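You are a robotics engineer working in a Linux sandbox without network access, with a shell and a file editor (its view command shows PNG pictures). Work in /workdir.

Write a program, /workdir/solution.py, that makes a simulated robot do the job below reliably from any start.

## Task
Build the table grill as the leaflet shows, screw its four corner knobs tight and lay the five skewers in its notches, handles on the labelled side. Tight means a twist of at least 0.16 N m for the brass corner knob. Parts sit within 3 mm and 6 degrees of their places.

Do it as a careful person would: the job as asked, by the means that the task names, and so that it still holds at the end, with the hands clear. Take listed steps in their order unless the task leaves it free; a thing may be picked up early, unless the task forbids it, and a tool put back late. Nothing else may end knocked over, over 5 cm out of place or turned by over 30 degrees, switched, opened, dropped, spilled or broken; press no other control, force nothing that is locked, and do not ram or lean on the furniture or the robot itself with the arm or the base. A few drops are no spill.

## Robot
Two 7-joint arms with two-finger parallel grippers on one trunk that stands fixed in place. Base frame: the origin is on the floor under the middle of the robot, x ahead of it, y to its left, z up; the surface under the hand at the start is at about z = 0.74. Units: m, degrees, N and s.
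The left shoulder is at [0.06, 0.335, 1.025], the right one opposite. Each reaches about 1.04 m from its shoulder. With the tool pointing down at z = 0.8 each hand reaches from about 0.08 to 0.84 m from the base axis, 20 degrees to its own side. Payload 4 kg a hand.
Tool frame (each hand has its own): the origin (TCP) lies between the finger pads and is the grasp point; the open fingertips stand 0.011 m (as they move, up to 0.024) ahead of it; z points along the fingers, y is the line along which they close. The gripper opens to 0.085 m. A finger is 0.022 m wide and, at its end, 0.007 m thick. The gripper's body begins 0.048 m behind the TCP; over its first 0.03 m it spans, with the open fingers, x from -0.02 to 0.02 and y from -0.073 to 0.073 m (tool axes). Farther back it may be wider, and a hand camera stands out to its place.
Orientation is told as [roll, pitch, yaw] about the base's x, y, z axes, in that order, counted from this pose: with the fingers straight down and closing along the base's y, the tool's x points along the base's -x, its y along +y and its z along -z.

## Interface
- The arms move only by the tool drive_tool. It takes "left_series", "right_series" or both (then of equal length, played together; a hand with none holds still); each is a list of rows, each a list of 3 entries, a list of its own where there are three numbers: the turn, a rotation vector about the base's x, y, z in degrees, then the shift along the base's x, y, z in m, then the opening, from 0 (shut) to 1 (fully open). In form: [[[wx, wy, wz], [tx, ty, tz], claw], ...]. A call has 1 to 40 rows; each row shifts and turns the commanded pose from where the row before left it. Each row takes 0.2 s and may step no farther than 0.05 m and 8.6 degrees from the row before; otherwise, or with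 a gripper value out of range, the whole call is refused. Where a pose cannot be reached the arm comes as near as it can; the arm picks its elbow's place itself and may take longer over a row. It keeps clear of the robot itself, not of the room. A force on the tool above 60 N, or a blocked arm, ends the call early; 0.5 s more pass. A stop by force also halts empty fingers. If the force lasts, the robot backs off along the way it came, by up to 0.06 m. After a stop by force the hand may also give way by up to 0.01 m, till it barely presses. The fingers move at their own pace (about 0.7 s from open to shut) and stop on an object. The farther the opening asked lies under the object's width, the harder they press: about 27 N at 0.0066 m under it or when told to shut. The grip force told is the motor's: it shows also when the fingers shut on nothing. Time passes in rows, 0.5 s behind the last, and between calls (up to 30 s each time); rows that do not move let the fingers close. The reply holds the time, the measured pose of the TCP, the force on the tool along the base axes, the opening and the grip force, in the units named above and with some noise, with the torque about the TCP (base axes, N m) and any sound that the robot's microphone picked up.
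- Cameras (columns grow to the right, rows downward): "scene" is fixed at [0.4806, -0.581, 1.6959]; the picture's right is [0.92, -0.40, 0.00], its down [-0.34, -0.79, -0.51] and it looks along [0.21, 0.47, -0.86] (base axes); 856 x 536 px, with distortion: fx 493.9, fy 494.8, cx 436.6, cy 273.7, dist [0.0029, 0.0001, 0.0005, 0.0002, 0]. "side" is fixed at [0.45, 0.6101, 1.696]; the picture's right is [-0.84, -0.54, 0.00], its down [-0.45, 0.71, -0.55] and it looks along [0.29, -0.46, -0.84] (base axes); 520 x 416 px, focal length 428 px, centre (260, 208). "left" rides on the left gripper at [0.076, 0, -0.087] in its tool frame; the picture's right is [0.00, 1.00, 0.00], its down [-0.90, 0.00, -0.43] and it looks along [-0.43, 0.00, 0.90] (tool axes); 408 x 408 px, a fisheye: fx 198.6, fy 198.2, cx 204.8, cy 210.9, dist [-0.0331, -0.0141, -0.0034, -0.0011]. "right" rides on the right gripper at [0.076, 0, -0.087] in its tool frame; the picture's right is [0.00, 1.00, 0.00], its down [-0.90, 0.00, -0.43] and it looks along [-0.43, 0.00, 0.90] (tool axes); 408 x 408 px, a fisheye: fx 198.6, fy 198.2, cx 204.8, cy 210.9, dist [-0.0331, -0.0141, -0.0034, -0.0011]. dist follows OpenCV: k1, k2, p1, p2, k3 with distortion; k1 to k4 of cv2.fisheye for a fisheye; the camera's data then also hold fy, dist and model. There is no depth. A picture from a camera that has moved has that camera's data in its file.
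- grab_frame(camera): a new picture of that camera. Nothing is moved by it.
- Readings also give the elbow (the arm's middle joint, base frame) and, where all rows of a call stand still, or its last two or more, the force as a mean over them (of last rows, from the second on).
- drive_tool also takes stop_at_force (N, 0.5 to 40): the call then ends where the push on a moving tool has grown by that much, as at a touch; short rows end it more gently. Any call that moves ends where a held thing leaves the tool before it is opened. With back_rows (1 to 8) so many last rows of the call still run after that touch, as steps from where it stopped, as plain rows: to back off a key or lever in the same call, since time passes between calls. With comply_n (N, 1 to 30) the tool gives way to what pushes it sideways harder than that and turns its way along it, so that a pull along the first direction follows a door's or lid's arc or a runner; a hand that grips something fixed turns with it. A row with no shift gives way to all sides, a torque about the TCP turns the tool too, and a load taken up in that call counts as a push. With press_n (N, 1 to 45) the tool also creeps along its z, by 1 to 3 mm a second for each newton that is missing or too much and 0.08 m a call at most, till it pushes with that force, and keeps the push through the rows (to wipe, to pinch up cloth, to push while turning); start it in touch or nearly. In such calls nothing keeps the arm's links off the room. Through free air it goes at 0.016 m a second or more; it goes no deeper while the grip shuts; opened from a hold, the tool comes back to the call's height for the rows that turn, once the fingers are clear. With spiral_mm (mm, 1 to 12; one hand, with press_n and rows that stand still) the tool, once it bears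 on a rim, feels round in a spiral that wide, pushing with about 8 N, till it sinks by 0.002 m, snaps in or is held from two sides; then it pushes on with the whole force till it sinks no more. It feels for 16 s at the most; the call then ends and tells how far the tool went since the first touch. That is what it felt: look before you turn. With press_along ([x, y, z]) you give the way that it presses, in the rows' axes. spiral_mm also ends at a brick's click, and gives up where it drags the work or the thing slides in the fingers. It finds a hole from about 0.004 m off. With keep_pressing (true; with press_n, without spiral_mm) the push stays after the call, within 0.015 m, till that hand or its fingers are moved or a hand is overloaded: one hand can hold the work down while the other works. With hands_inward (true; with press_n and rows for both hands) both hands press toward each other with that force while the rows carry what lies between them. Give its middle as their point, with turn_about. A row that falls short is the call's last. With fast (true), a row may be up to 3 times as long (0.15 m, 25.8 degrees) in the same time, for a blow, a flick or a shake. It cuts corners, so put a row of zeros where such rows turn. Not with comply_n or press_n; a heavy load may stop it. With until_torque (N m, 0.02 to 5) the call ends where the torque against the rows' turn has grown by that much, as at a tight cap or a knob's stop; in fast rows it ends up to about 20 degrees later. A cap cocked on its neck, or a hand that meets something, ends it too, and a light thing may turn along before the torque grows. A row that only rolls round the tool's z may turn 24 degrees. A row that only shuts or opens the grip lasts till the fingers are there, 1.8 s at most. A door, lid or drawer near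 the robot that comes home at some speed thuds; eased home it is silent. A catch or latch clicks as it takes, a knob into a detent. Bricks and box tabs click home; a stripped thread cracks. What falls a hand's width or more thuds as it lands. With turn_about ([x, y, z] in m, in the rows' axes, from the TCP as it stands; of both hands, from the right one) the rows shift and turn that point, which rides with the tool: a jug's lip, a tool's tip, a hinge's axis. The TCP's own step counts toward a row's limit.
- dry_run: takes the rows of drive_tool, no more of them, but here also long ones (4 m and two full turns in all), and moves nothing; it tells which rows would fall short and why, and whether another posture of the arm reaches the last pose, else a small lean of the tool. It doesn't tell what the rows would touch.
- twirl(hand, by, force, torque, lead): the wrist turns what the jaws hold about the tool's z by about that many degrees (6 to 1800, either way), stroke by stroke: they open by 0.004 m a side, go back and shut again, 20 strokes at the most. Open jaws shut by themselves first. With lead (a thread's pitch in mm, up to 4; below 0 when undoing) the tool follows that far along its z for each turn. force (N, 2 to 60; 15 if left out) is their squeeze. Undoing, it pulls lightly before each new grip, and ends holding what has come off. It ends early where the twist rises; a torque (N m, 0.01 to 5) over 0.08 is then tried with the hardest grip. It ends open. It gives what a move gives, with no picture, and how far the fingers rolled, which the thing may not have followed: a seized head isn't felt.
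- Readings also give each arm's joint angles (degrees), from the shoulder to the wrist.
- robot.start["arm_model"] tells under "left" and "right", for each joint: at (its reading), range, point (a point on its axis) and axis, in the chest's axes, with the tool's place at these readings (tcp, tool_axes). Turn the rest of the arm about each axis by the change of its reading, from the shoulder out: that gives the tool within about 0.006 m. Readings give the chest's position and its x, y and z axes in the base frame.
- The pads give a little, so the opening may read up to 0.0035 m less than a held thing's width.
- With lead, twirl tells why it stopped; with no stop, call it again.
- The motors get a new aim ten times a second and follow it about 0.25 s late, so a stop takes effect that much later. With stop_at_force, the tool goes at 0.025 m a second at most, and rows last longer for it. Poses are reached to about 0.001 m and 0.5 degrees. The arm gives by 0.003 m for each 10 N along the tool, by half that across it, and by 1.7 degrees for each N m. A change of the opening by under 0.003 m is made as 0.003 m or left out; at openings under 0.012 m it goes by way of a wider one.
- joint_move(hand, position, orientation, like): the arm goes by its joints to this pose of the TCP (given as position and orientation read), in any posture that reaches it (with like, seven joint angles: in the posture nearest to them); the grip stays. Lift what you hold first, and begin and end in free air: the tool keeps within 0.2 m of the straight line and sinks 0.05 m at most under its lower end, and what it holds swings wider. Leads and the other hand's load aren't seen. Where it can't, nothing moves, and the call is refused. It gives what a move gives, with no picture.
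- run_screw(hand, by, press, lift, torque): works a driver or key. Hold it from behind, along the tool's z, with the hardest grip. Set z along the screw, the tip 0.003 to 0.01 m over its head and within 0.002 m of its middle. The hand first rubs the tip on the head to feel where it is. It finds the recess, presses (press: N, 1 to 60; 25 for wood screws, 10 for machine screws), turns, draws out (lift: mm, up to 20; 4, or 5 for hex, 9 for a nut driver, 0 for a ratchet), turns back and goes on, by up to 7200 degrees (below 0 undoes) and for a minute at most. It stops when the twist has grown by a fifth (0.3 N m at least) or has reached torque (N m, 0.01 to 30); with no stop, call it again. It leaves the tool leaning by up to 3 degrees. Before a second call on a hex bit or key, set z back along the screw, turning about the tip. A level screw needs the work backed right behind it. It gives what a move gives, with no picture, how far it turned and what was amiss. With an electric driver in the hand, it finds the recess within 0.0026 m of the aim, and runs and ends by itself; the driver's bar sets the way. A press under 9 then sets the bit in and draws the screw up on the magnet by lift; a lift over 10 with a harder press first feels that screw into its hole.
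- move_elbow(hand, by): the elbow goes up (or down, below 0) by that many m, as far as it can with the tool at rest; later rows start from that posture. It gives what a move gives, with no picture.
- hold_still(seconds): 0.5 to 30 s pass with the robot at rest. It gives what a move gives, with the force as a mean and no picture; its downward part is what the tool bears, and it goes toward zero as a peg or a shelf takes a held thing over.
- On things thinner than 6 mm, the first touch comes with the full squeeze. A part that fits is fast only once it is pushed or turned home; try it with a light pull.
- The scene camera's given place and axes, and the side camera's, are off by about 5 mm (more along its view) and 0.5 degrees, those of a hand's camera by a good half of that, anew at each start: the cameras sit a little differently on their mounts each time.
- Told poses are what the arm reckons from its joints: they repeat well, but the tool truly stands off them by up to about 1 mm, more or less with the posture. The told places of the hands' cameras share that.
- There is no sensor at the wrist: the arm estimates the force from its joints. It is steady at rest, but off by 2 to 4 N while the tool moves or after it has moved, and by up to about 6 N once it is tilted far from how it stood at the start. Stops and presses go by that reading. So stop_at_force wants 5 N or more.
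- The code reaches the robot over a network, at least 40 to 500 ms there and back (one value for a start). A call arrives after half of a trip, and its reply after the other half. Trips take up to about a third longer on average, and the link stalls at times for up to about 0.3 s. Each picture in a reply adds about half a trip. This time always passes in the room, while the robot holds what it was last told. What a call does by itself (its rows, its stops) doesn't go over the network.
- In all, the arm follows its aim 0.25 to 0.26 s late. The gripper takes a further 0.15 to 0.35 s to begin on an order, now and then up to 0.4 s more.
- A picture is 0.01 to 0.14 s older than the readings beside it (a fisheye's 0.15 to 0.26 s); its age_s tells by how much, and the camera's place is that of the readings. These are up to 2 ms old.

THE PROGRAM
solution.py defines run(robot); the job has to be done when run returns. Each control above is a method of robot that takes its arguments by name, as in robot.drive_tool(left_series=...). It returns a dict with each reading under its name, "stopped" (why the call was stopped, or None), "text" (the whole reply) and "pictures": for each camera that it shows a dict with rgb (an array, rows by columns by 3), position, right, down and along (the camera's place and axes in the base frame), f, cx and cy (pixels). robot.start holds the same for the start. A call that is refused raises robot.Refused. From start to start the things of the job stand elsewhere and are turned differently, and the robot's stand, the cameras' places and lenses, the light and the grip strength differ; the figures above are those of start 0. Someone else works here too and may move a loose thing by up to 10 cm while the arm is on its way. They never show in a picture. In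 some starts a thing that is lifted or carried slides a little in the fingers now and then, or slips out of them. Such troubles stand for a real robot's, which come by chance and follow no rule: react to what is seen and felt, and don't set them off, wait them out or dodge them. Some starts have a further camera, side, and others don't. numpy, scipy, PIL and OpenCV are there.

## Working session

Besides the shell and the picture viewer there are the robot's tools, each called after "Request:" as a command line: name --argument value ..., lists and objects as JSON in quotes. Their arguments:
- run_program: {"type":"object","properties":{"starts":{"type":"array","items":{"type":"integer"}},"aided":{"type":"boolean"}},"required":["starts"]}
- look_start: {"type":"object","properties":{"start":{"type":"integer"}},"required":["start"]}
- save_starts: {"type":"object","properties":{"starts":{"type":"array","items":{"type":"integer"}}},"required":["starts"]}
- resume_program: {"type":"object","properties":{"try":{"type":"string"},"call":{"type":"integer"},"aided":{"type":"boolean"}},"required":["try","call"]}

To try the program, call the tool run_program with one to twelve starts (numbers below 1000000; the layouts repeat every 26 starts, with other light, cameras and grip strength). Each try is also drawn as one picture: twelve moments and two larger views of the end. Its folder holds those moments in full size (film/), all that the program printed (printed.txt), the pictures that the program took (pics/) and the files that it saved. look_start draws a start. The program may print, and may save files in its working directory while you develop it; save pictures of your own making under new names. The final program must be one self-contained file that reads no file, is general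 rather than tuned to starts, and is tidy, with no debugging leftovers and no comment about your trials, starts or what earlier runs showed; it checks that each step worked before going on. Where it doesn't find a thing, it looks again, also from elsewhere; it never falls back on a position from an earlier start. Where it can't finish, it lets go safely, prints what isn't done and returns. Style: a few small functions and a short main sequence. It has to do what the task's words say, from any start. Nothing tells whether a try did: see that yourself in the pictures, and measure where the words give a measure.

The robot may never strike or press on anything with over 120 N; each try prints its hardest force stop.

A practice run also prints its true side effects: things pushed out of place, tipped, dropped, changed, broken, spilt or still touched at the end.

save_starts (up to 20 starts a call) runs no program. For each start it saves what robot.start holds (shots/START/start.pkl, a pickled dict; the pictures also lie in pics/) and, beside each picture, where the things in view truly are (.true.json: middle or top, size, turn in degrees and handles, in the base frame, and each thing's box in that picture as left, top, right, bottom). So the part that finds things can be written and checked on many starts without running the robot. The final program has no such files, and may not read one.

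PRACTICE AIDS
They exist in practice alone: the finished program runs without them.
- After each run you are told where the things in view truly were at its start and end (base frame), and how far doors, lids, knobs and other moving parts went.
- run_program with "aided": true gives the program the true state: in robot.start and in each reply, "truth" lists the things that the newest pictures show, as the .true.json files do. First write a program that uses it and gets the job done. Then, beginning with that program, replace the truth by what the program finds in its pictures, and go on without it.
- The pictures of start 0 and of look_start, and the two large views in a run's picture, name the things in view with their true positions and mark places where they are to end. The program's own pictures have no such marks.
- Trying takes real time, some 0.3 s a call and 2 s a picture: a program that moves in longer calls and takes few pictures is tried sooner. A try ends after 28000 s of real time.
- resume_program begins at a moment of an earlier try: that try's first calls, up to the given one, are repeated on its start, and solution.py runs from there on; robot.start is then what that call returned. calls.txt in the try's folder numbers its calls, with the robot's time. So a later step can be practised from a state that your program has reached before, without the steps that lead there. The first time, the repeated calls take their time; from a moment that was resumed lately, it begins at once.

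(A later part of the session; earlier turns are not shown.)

View /workdir/tmp/ov0.png

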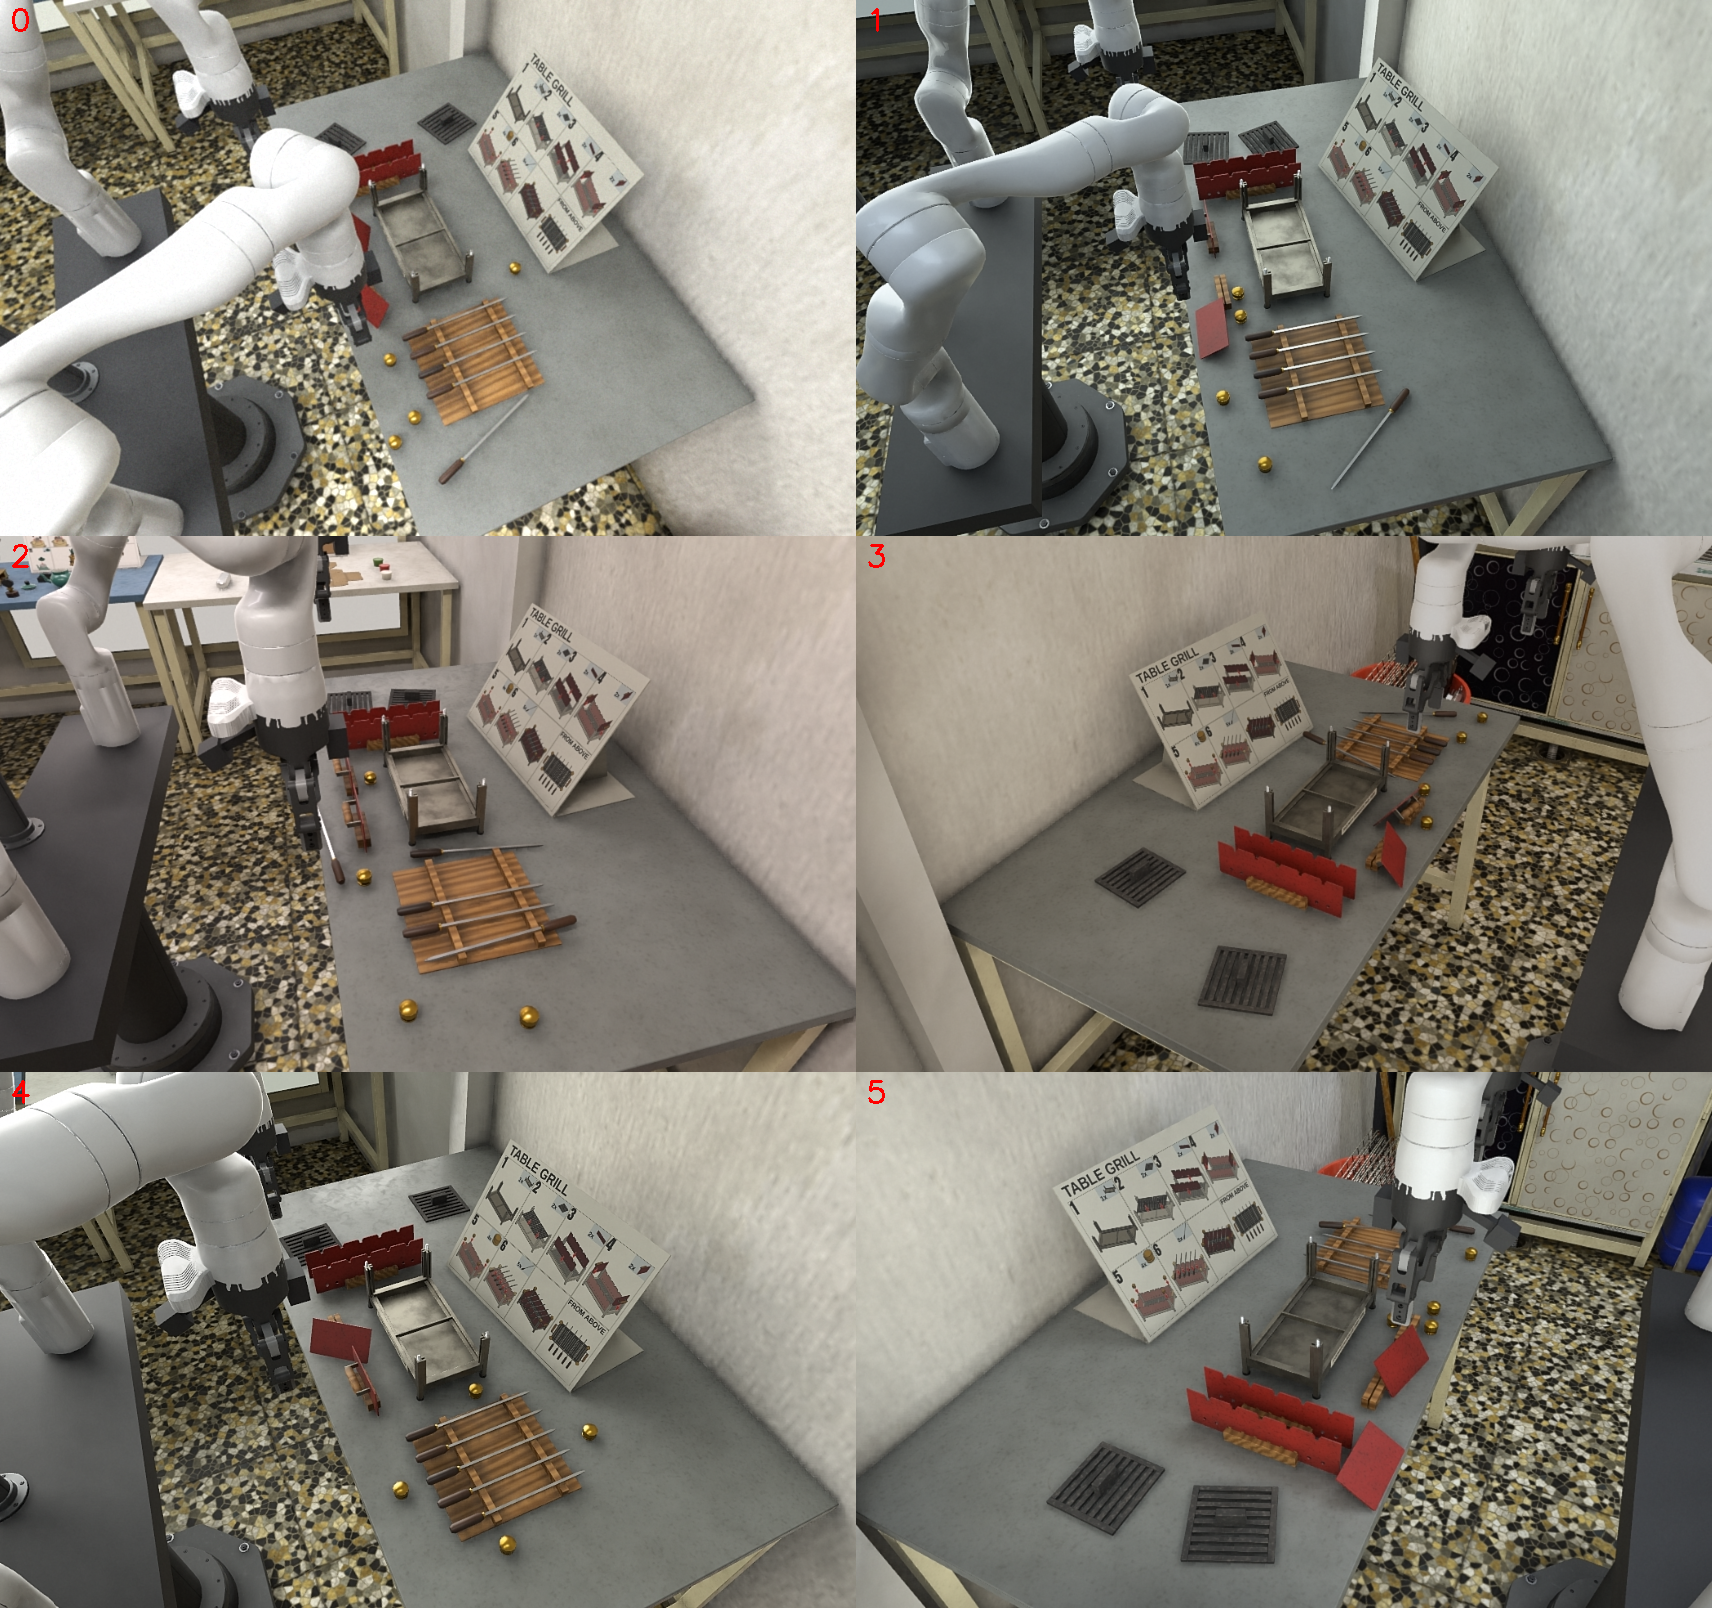

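View /workdir/tmp/ov6.png

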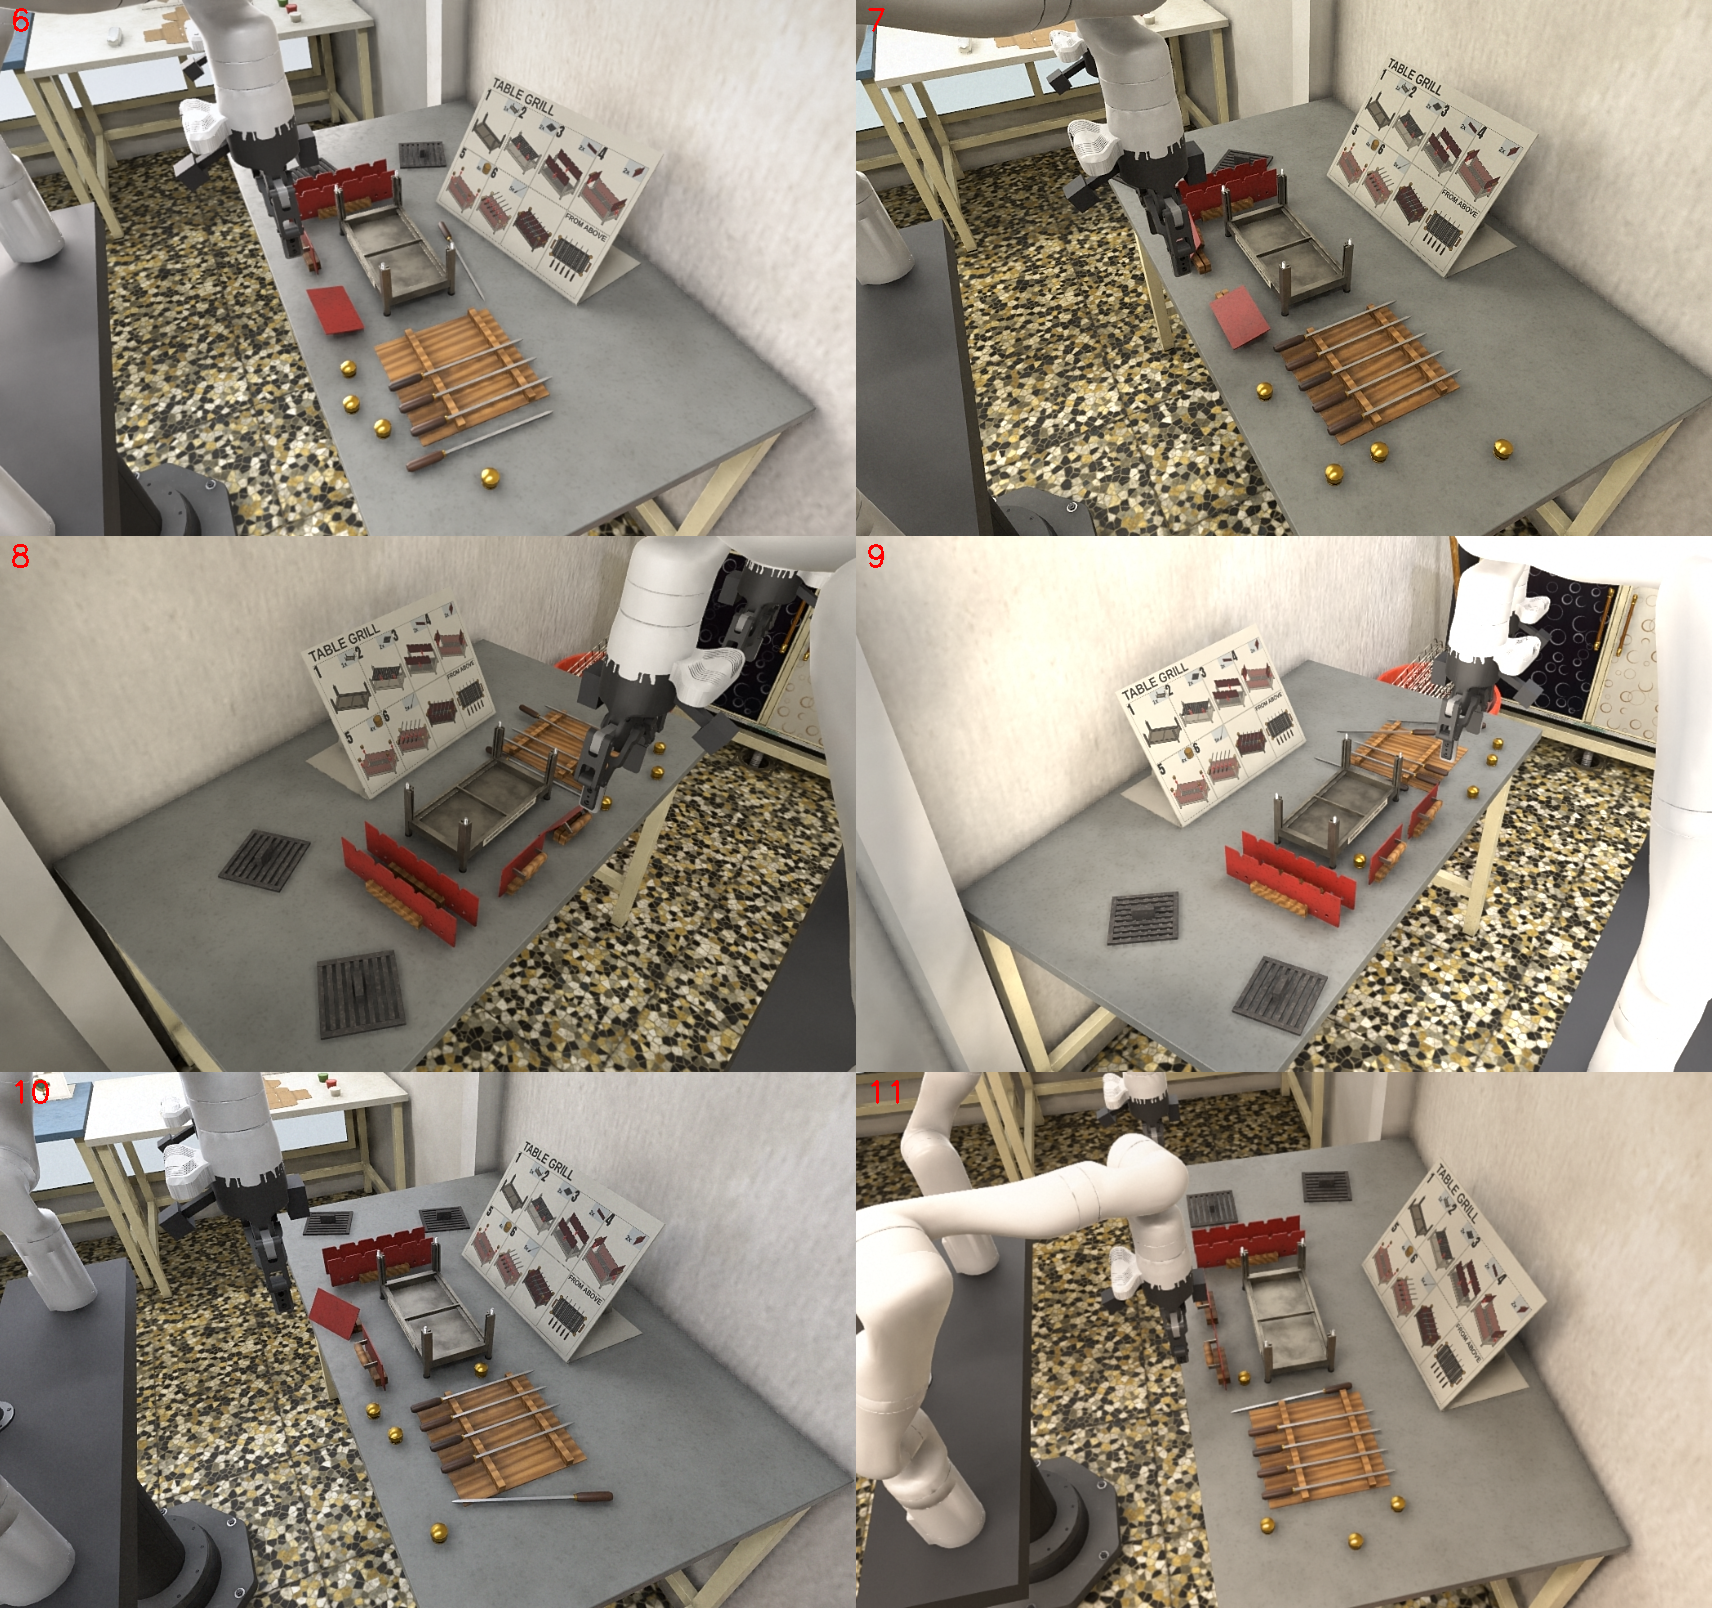

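View /workdir/tmp/ov12.png

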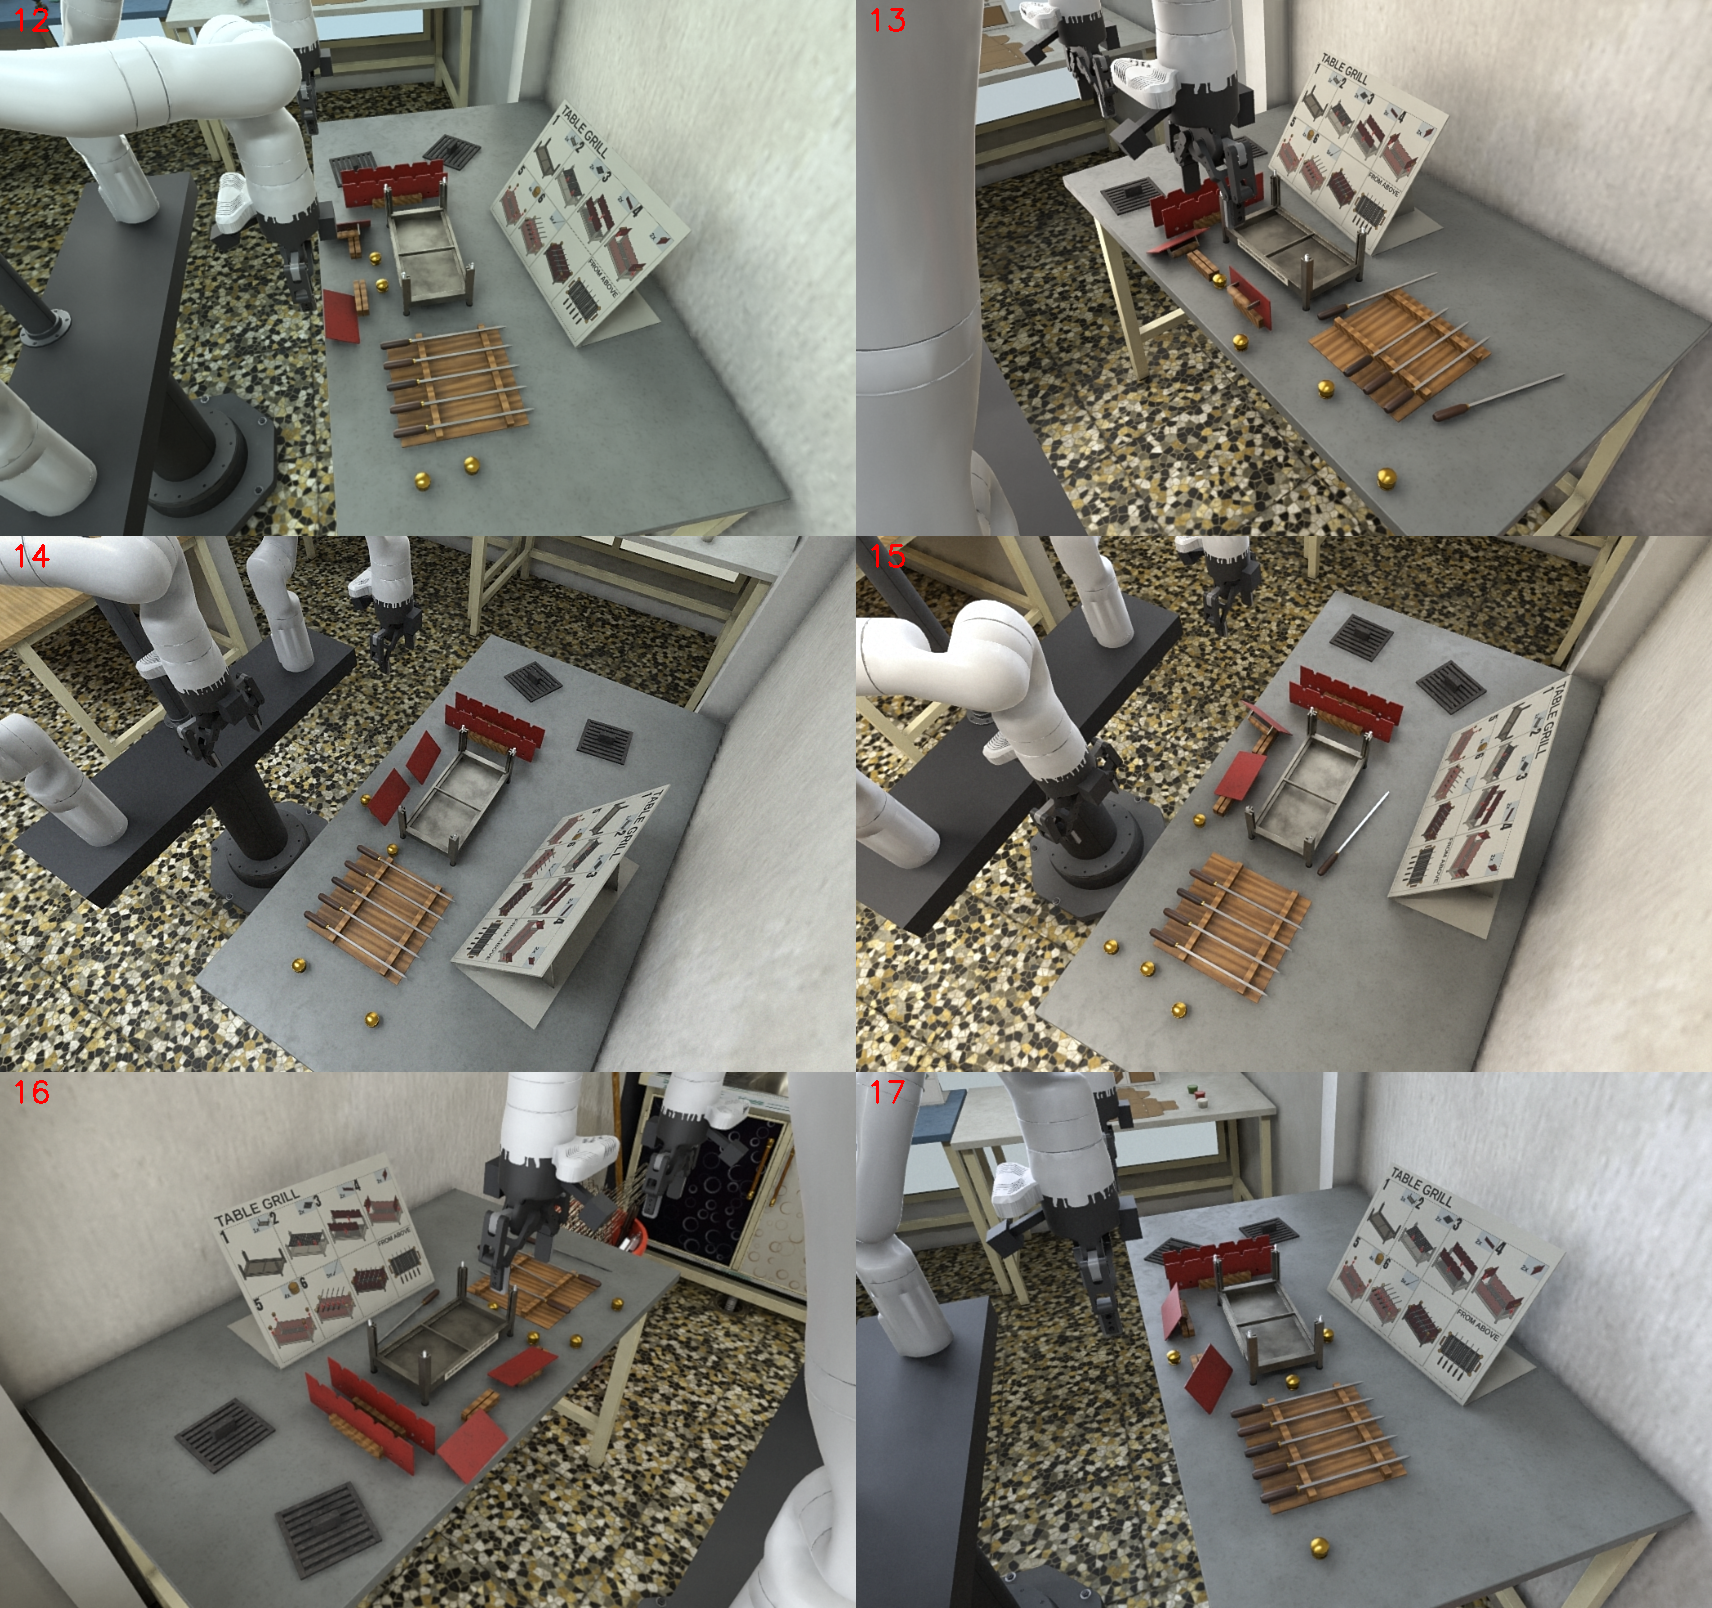

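View /workdir/tmp/ov18.png

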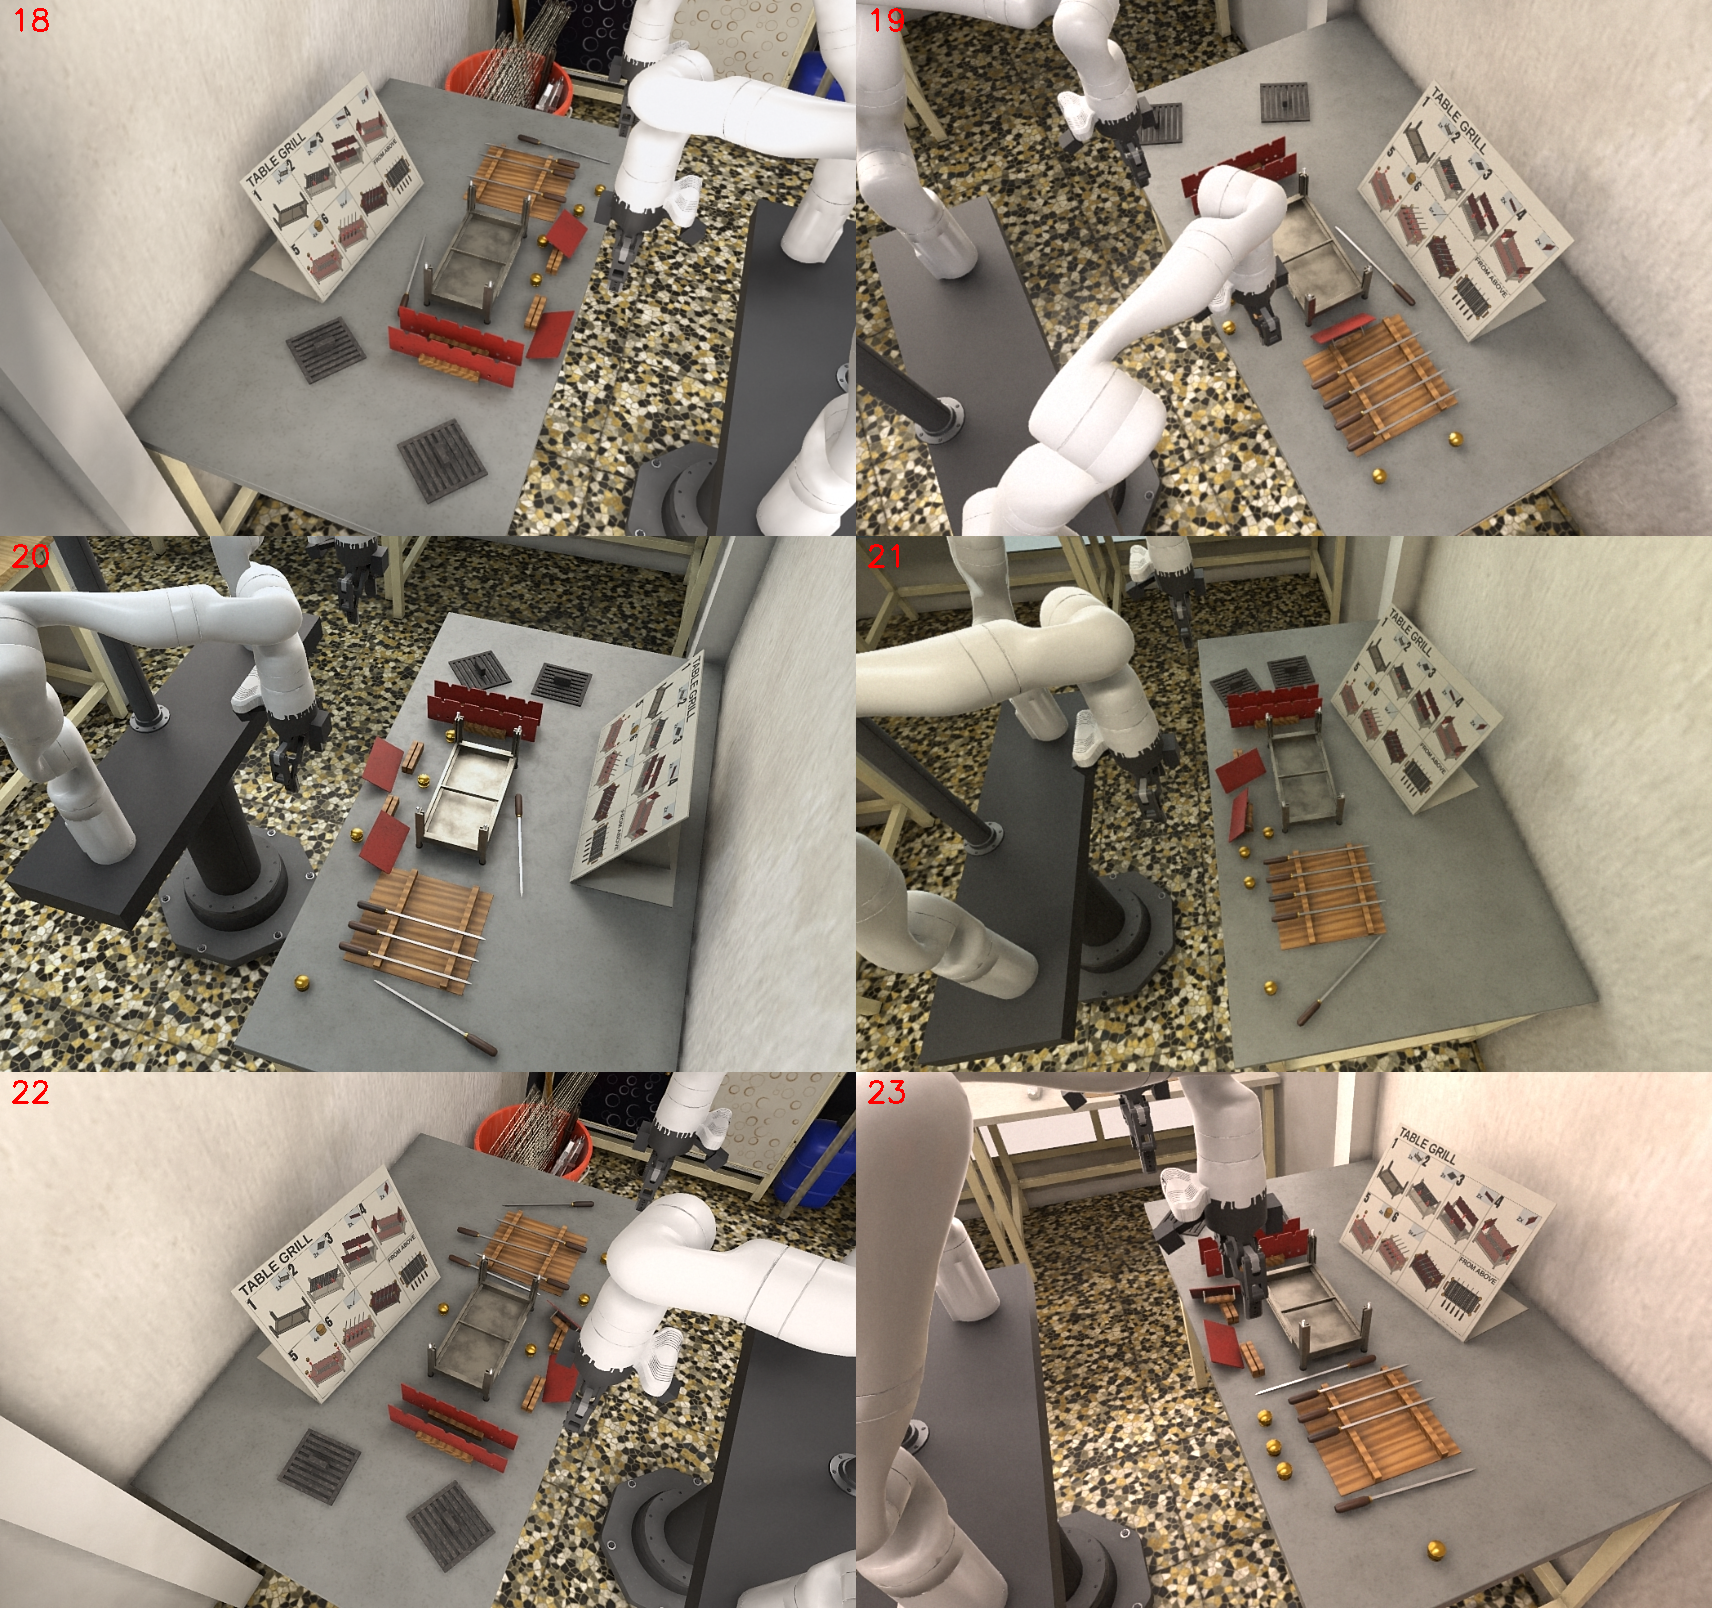

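```bash
cd /workdir; cat > tmp/t.py <<'E'
import json,glob
for s in range(26):
    seen={}
    for c in ('scene','side','left','right'):
        try: d=json.load(open(f'shots/{s}/pics/000_{c}.true.json'))
        except: continue
        for t in d['things']:
            seen[(t['name'],tuple(t['centre']))]=t
    print('---',s, len(seen))
    by={}
    for (n,c),t in sorted(seen.items()):
        by.setdefault(n,[]).append('(%d %d %d|%d %d)'%(c[0]*1000,c[1]*1000,c[2]*1000,t['yaw'],t['tilt']))
    for n in by: print('  ',n.split()[-2][:4],n.split()[-1],' '.join(by[n]))
E
python3 tmp/t.py
```

```text
--- 0 16
   corn knob (492 -363 752|-129 0) (540 -207 752|-166 0) (542 -335 752|-87 0) (877 -113 752|-56 0)
   char grate (620 429 754|28 0) (928 384 754|109 0)
   dark skewer (656 -418 745|-70 2) (700 -309 760|-90 0) (700 -265 760|-90 0) (700 -221 760|-90 0) (700 -177 760|-90 0)
   end wall (546 -60 761|114 36) (562 93 761|-115 36)
   gril wall (670 245 778|0 0) (670 297 778|0 0)
   gril pan (705 35 801|-90 0)
--- 1 16
   corn knob (515 -343 752|164 0) (565 -490 752|97 0) (581 -166 752|-54 0) (586 -106 752|-139 0)
   char grate (591 380 754|-10 0) (751 370 754|-163 0)
   dark skewer (700 -359 760|-90 0) (700 -315 760|-90 0) (700 -271 760|-90 0) (700 -227 760|-90 0) (763 -480 745|128 2)
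   end wall (525 -186 747|86 59) (541 65 778|-90 1)
   gril wall (670 195 778|0 0) (670 247 778|0 0)
   gril pan (705 -15 801|-90 0)
--- 2 16
   corn knob (542 -269 752|176 0) (561 -527 752|-172 0) (597 13 752|146 0) (713 -575 752|-4 0)
   char grate (600 364 754|173 0) (761 347 754|-106 0)
   dark skewer (491 -149 745|6 2) (700 -409 760|-90 0) (700 -365 760|-90 0) (719 -454 760|95 0) (749 -244 745|-6 90)
   end wall (541 -145 778|-90 1) (541 15 778|-90 1)
   gril wall (670 145 778|0 0) (670 197 778|0 0)
   gril pan (705 -65 801|-90 0)
--- 3 16
   corn knob (515 80 752|131 0) (552 -392 752|104 0) (562 -28 752|58 0) (564 -275 752|-153 0)
   char grate (618 591 754|-160 0) (914 480 754|-8 0)
   dark skewer (700 -209 760|-90 0) (700 -165 760|-90 0) (700 -121 760|-90 0) (724 -331 745|-66 2) (758 -62 758|86 8)
   end wall (535 228 761|109 36) (566 80 761|-100 36)
   gril wall (670 345 778|0 0) (670 397 778|0 0)
   gril pan (705 135 801|-90 0)
--- 4 16
   corn knob (536 -257 752|6 0) (649 -406 752|110 0) (737 -129 752|79 0) (878 -290 752|-9 0)
   char grate (583 407 754|95 0) (921 434 754|-91 0)
   dark skewer (700 -353 760|-90 0) (700 -309 760|-90 0) (700 -265 760|-90 0) (700 -221 760|-90 0) (700 -177 760|-90 0)
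   end wall (541 -45 778|-90 1) (552 82 761|142 36)
   gril wall (670 245 778|0 0) (670 297 778|0 0)
   gril pan (705 35 801|-90 0)
--- 5 16
   corn knob (511 -340 752|157 0) (519 -74 752|-13 0) (530 -129 752|53 0) (587 -65 752|-2 0)
   char grate (647 430 754|-66 0) (837 453 754|-1 0)
   dark skewer (647 -426 745|-86 2) (700 -265 760|-90 0) (700 -221 760|-90 0) (700 -177 760|-90 0) (726 -338 760|108 0)
   end wall (515 269 747|88 59) (544 51 761|77 36)
   gril wall (670 297 778|0 0) (672 245 778|0 0)
   gril pan (705 35 801|-90 0)
--- 6 16
   corn knob (517 -312 752|-109 0) (535 -245 752|51 0) (546 -373 752|139 0) (652 -509 752|-42 0)
   char grate (647 358 754|15 0) (923 339 754|160 0)
   dark skewer (676 -447 745|-91 2) (700 -403 760|-90 0) (700 -359 760|-90 0) (700 -315 760|-90 0) (828 -70 745|174 2)
   end wall (541 65 778|-90 1) (549 -117 751|-89 76)
   gril wall (670 195 778|0 0) (670 247 778|0 0)
   gril pan (705 -15 801|-90 0)
--- 7 16
   corn knob (581 -289 752|-123 0) (605 -459 752|-110 0) (679 -459 752|-40 0) (836 -538 752|-64 0)
   char grate (607 421 754|-153 0) (830 354 754|45 0)
   dark skewer (750 -403 760|-90 0) (750 -359 760|-90 0) (750 -315 760|-90 0) (750 -271 760|-90 0) (750 -227 760|-90 0)
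   end wall (610 -134 751|88 75) (610 108 761|82 36)
   gril wall (720 195 778|0 0) (720 247 778|0 0)
   gril pan (755 -15 801|-90 0)
--- 8 15
   corn knob (511 -309 752|21 0) (543 -150 752|-63 0) (547 -394 752|57 0) (685 -421 752|48 0)
   char grate (597 444 754|53 0) (908 381 754|26 0)
   dark skewer (700 -353 760|-90 0) (700 -221 760|-90 0) (700 -177 760|-90 0) (703 -141 745|92 2) (740 -295 760|83 0)
   end wall (541 115 778|-90 1) (555 -50 761|-94 36)
   gril wall (670 245 778|0 0) (670 297 778|0 0)
--- 9 16
   corn knob (509 -202 752|27 0) (523 -345 752|-53 0) (538 -420 752|-179 0) (601 130 752|168 0)
   char grate (549 471 754|-169 0) (845 469 754|131 0)
   dark skewer (700 -221 760|-90 0) (700 -177 760|-90 0) (705 -433 745|-65 2) (754 -134 745|-90 2) (779 -301 761|-74 10)
   end wall (541 -45 778|-90 1) (541 115 778|-90 1)
   gril wall (670 245 778|0 0) (670 297 778|0 0)
   gril pan (705 35 801|-90 0)
--- 10 16
   corn knob (570 -246 752|-16 0) (587 -498 752|108 0) (588 -311 752|37 0) (787 -229 752|-108 0)
   char grate (659 425 754|69 0) (949 323 754|77 0)
   dark skewer (739 -501 747|69 1) (750 -409 760|-90 0) (750 -365 760|-90 0) (750 -321 760|-90 0) (750 -277 760|-90 0)
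   end wall (579 24 761|120 36) (591 -145 778|-90 1)
   gril wall (720 145 778|0 0) (720 197 778|0 0)
   gril pan (755 -65 801|-90 0)
--- 11 16
   corn knob (579 -454 752|129 0) (595 -136 752|-173 0) (718 -514 752|-179 0) (808 -463 752|154 0)
   char grate (608 396 754|178 0) (903 420 754|80 0)
   dark skewer (677 -201 745|92 2) (700 -403 760|-90 0) (700 -359 760|-90 0) (700 -315 760|-90 0) (700 -271 760|-90 0)
   end wall (541 -95 778|-90 1) (541 65 778|-90 1)
   gril wall (670 195 778|0 0) (670 247 778|0 0)
   gril pan (705 -15 801|-90 0)
--- 12 16
   corn knob (596 58 752|-33 0) (601 -22 752|-137 0) (613 -435 752|-96 0) (695 -425 752|168 0)
   char grate (581 393 754|-173 0) (844 418 754|138 0)
   dark skewer (700 -353 760|-90 0) (700 -309 760|-90 0) (700 -265 760|-90 0) (700 -221 760|-90 0) (700 -177 760|-90 0)
   end wall (505 -91 747|-91 59) (538 141 761|0 36)
   gril wall (670 245 778|0 0) (670 297 778|0 0)
   gril pan (705 35 801|-90 0)
--- 13 16
   corn knob (495 -101 752|-156 0) (506 -428 752|134 0) (542 -263 752|35 0) (554 55 752|31 0)
   char grate (571 443 754|84 0) (878 479 754|86 0)
   dark skewer (700 -353 760|-90 0) (700 -309 760|-90 0) (700 -265 760|-90 0) (748 -435 745|-106 2) (754 -164 759|-105 6)
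   end wall (541 -45 778|-90 1) (553 200 747|4 59)
   gril wall (670 245 778|0 0) (670 297 778|0 0)
   gril pan (705 35 801|-90 0)
--- 14 16
   corn knob (516 35 752|0 0) (633 -339 752|-91 0) (643 -41 752|-175 0) (807 -344 752|136 0)
   char grate (674 611 754|-115 0) (925 508 754|98 0)
   dark skewer (700 -253 760|-90 0) (700 -209 760|-90 0) (700 -165 760|-90 0) (700 -121 760|-90 0) (700 -77 760|-90 0)
   end wall (556 62 761|-86 36) (561 200 761|-81 36)
   gril wall (670 345 778|0 0) (670 397 778|0 0)
   gril pan (705 135 801|-90 0)
--- 15 16
   corn knob (530 -310 752|39 0) (531 -17 752|-170 0) (611 -311 752|114 0) (699 -343 752|148 0)
   char grate (608 607 754|-95 0) (859 561 754|-116 0)
   dark skewer (700 -253 760|-90 0) (700 -209 760|-90 0) (700 -165 760|-90 0) (700 -121 760|-90 0) (821 112 745|-11 2)
   end wall (531 251 761|-16 36) (559 109 751|94 74)
   gril wall (670 345 778|0 0) (670 397 778|0 0)
   gril pan (705 135 801|-90 0)
--- 16 16
   corn knob (521 -226 752|-23 0) (523 -55 752|-87 0) (593 -8 752|162 0) (715 -36 752|-108 0)
   char grate (579 544 754|160 0) (843 540 754|-179 0)
   dark skewer (700 -253 760|-90 0) (700 -121 760|-90 0) (717 -343 745|93 2) (765 -193 760|84 0) (833 112 745|7 2)
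   end wall (514 296 747|93 59) (549 91 752|-101 73)
   gril wall (670 397 778|0 0) (672 345 778|0 0)
   gril pan (705 135 801|-90 0)
--- 17 16
   corn knob (514 112 752|46 0) (634 -347 752|-56 0) (706 -27 752|-4 0) (816 77 752|-65 0)
   char grate (590 502 754|45 0) (833 532 754|100 0)
   dark skewer (700 -253 760|-90 0) (700 -209 760|-90 0) (700 -165 760|-90 0) (700 -121 760|-90 0) (700 -77 760|-90 0)
   end wall (543 234 761|85 36) (555 19 761|-124 36)
   gril wall (670 345 778|0 0) (670 397 778|0 0)
   gril pan (705 135 801|-90 0)
--- 18 16
   corn knob (515 -346 752|-160 0) (545 -261 752|159 0) (578 -21 752|54 0) (596 -136 752|-127 0)
   char grate (617 429 754|48 0) (910 294 754|-38 0)
   dark skewer (633 -468 745|87 2) (700 -403 760|-90 0) (700 -359 760|-90 0) (700 -271 760|-90 0) (826 50 745|-170 2)
   end wall (506 113 747|-91 59) (557 -165 751|83 63)
   gril wall (670 195 778|0 0) (670 247 778|0 0)
   gril pan (705 -15 801|-90 0)
--- 19 16
   corn knob (495 -84 752|18 0) (525 -26 752|-92 0) (606 -470 752|-13 0) (763 -478 752|-113 0)
   char grate (574 471 754|157 0) (868 391 754|-25 0)
   dark skewer (700 -403 760|-90 0) (700 -359 760|-90 0) (700 -315 760|-90 0) (700 -271 760|-90 0) (823 -91 745|11 2)
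   end wall (538 99 761|-20 36) (687 -206 759|-2 39)
   gril wall (670 195 778|0 0) (670 247 778|0 0)
   gril pan (705 -15 801|-90 0)
--- 20 16
   corn knob (516 -165 752|125 0) (542 -486 752|-73 0) (598 8 752|24 0) (616 150 752|-174 0)
   char grate (616 380 754|-141 0) (814 398 754|-93 0)
   dark skewer (700 -403 760|-90 0) (700 -359 760|-90 0) (700 -315 760|-90 0) (774 -471 745|75 2) (829 -84 745|-165 2)
   end wall (498 19 747|-84 59) (571 -169 748|-90 60)
   gril wall (670 195 778|0 0) (670 247 778|0 0)
   gril pan (705 -15 801|-90 0)
--- 21 16
   corn knob (541 -142 752|-61 0) (544 -218 752|-108 0) (558 -442 752|-68 0) (601 -101 752|111 0)
   char grate (574 399 754|-71 0) (740 436 754|-86 0)
   dark skewer (700 -443 745|-55 2) (700 -309 760|-90 0) (700 -265 760|-90 0) (700 -221 760|-90 0) (700 -177 760|-90 0)
   end wall (549 -54 761|79 36) (553 86 761|-155 36)
   gril wall (670 245 778|0 0) (670 297 778|0 0)
   gril pan (705 35 801|-90 0)
--- 22 16
   corn knob (530 -317 752|5 0) (538 -169 752|-115 0) (599 16 752|21 0) (819 2 752|81 0)
   char grate (596 429 754|63 0) (870 442 754|92 0)
   dark skewer (700 -309 760|-90 0) (700 -177 760|-90 0) (724 -437 745|-64 2) (756 -146 745|88 2) (773 -243 760|95 0)
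   end wall (509 55 747|-78 59) (551 -76 761|156 36)
   gril wall (670 245 778|0 0) (670 297 778|0 0)
   gril pan (705 35 801|-90 0)
--- 23 16
   corn knob (523 -300 752|-95 0) (523 -252 752|-63 0) (530 -189 752|165 0) (676 -502 752|-20 0)
   char grate (557 499 754|-36 0) (753 436 754|176 0)
   dark skewer (655 -126 745|89 2) (692 -398 745|-94 2) (700 -265 760|-90 0) (700 -221 760|-90 0) (700 -177 760|-90 0)
   end wall (507 9 747|-98 59) (547 143 761|-13 36)
   gril wall (670 245 778|0 0) (670 297 778|0 0)
   gril pan (705 35 801|-90 0)
--- 24 16
   corn knob (548 -75 752|55 0) (580 -270 752|-95 0) (589 -374 752|135 0) (590 -427 752|-136 0)
   char grate (648 372 754|-74 0) (837 346 754|-175 0)
   dark skewer (701 -176 745|-88 2) (749 -501 745|-51 2) (750 -359 760|-90 0) (750 -315 760|-90 0) (750 -227 760|-90 0)
   end wall (537 42 747|-104 59) (654 -37 747|93 59)
   gril wall (720 195 778|0 0) (720 247 778|0 0)
   gril pan (755 -15 801|-90 0)
--- 25 16
   corn knob (542 -284 752|34 0) (618 -287 752|83 0) (717 -365 752|63 0) (793 -355 752|-21 0)
   char grate (560 522 754|-61 0) (823 537 754|113 0)
   dark skewer (700 -253 760|-90 0) (700 -209 760|-90 0) (700 -165 760|-90 0) (700 -121 760|-90 0) (726 -49 745|-89 2)
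   end wall (541 55 778|-90 1) (561 201 751|90 76)
   gril wall (670 345 778|0 0) (670 397 778|0 0)
   gril pan (705 135 801|-90 0)
```

Request:
look_start --start 16

```text
time: 0.0
left_position: [0.4636, 0.2835, 1.1047]
left_orientation: [-0.1, -0.2, -0.1]
left_force: [0.0, 0.0, 0.0]
left_ft_torque: [0.0, 0.0, 0.0]
left_finger_gap: 0.0853
left_grip_force: 0.0
left_joint angles: [-33.5, 21.3, -59.0, 80.0, 18.1, 88.6, 156.0]
left_elbow: [0.178, 0.4181, 1.419]
right_position: [0.4471, -0.1066, 1.0571]
right_orientation: [0.0, 0.0, 0.0]
right_force: [0.0, 0.0, 0.0]
right_ft_torque: [0.0, 0.0, 0.0]
right_finger_gap: 0.0853
right_grip_force: 0.0
right_joint angles: [7.0, 22.7, -34.5, 80.2, 12.8, 81.0, 138.6]
right_elbow: [0.2188, -0.3171, 1.414]
chest position: [0.0001, 0.0, 1.0249]
chest axes: [[1.0, 0.0, 0.0], [0.0, 1.0, 0.0], [0.0, 0.0, 1.0]]
pictures: runs/003_start16/pics/000_scene.png, runs/003_start16/pics/000_right.png, runs/003_start16/pics/000_left.png, runs/003_start16/pics/000_side.png
```

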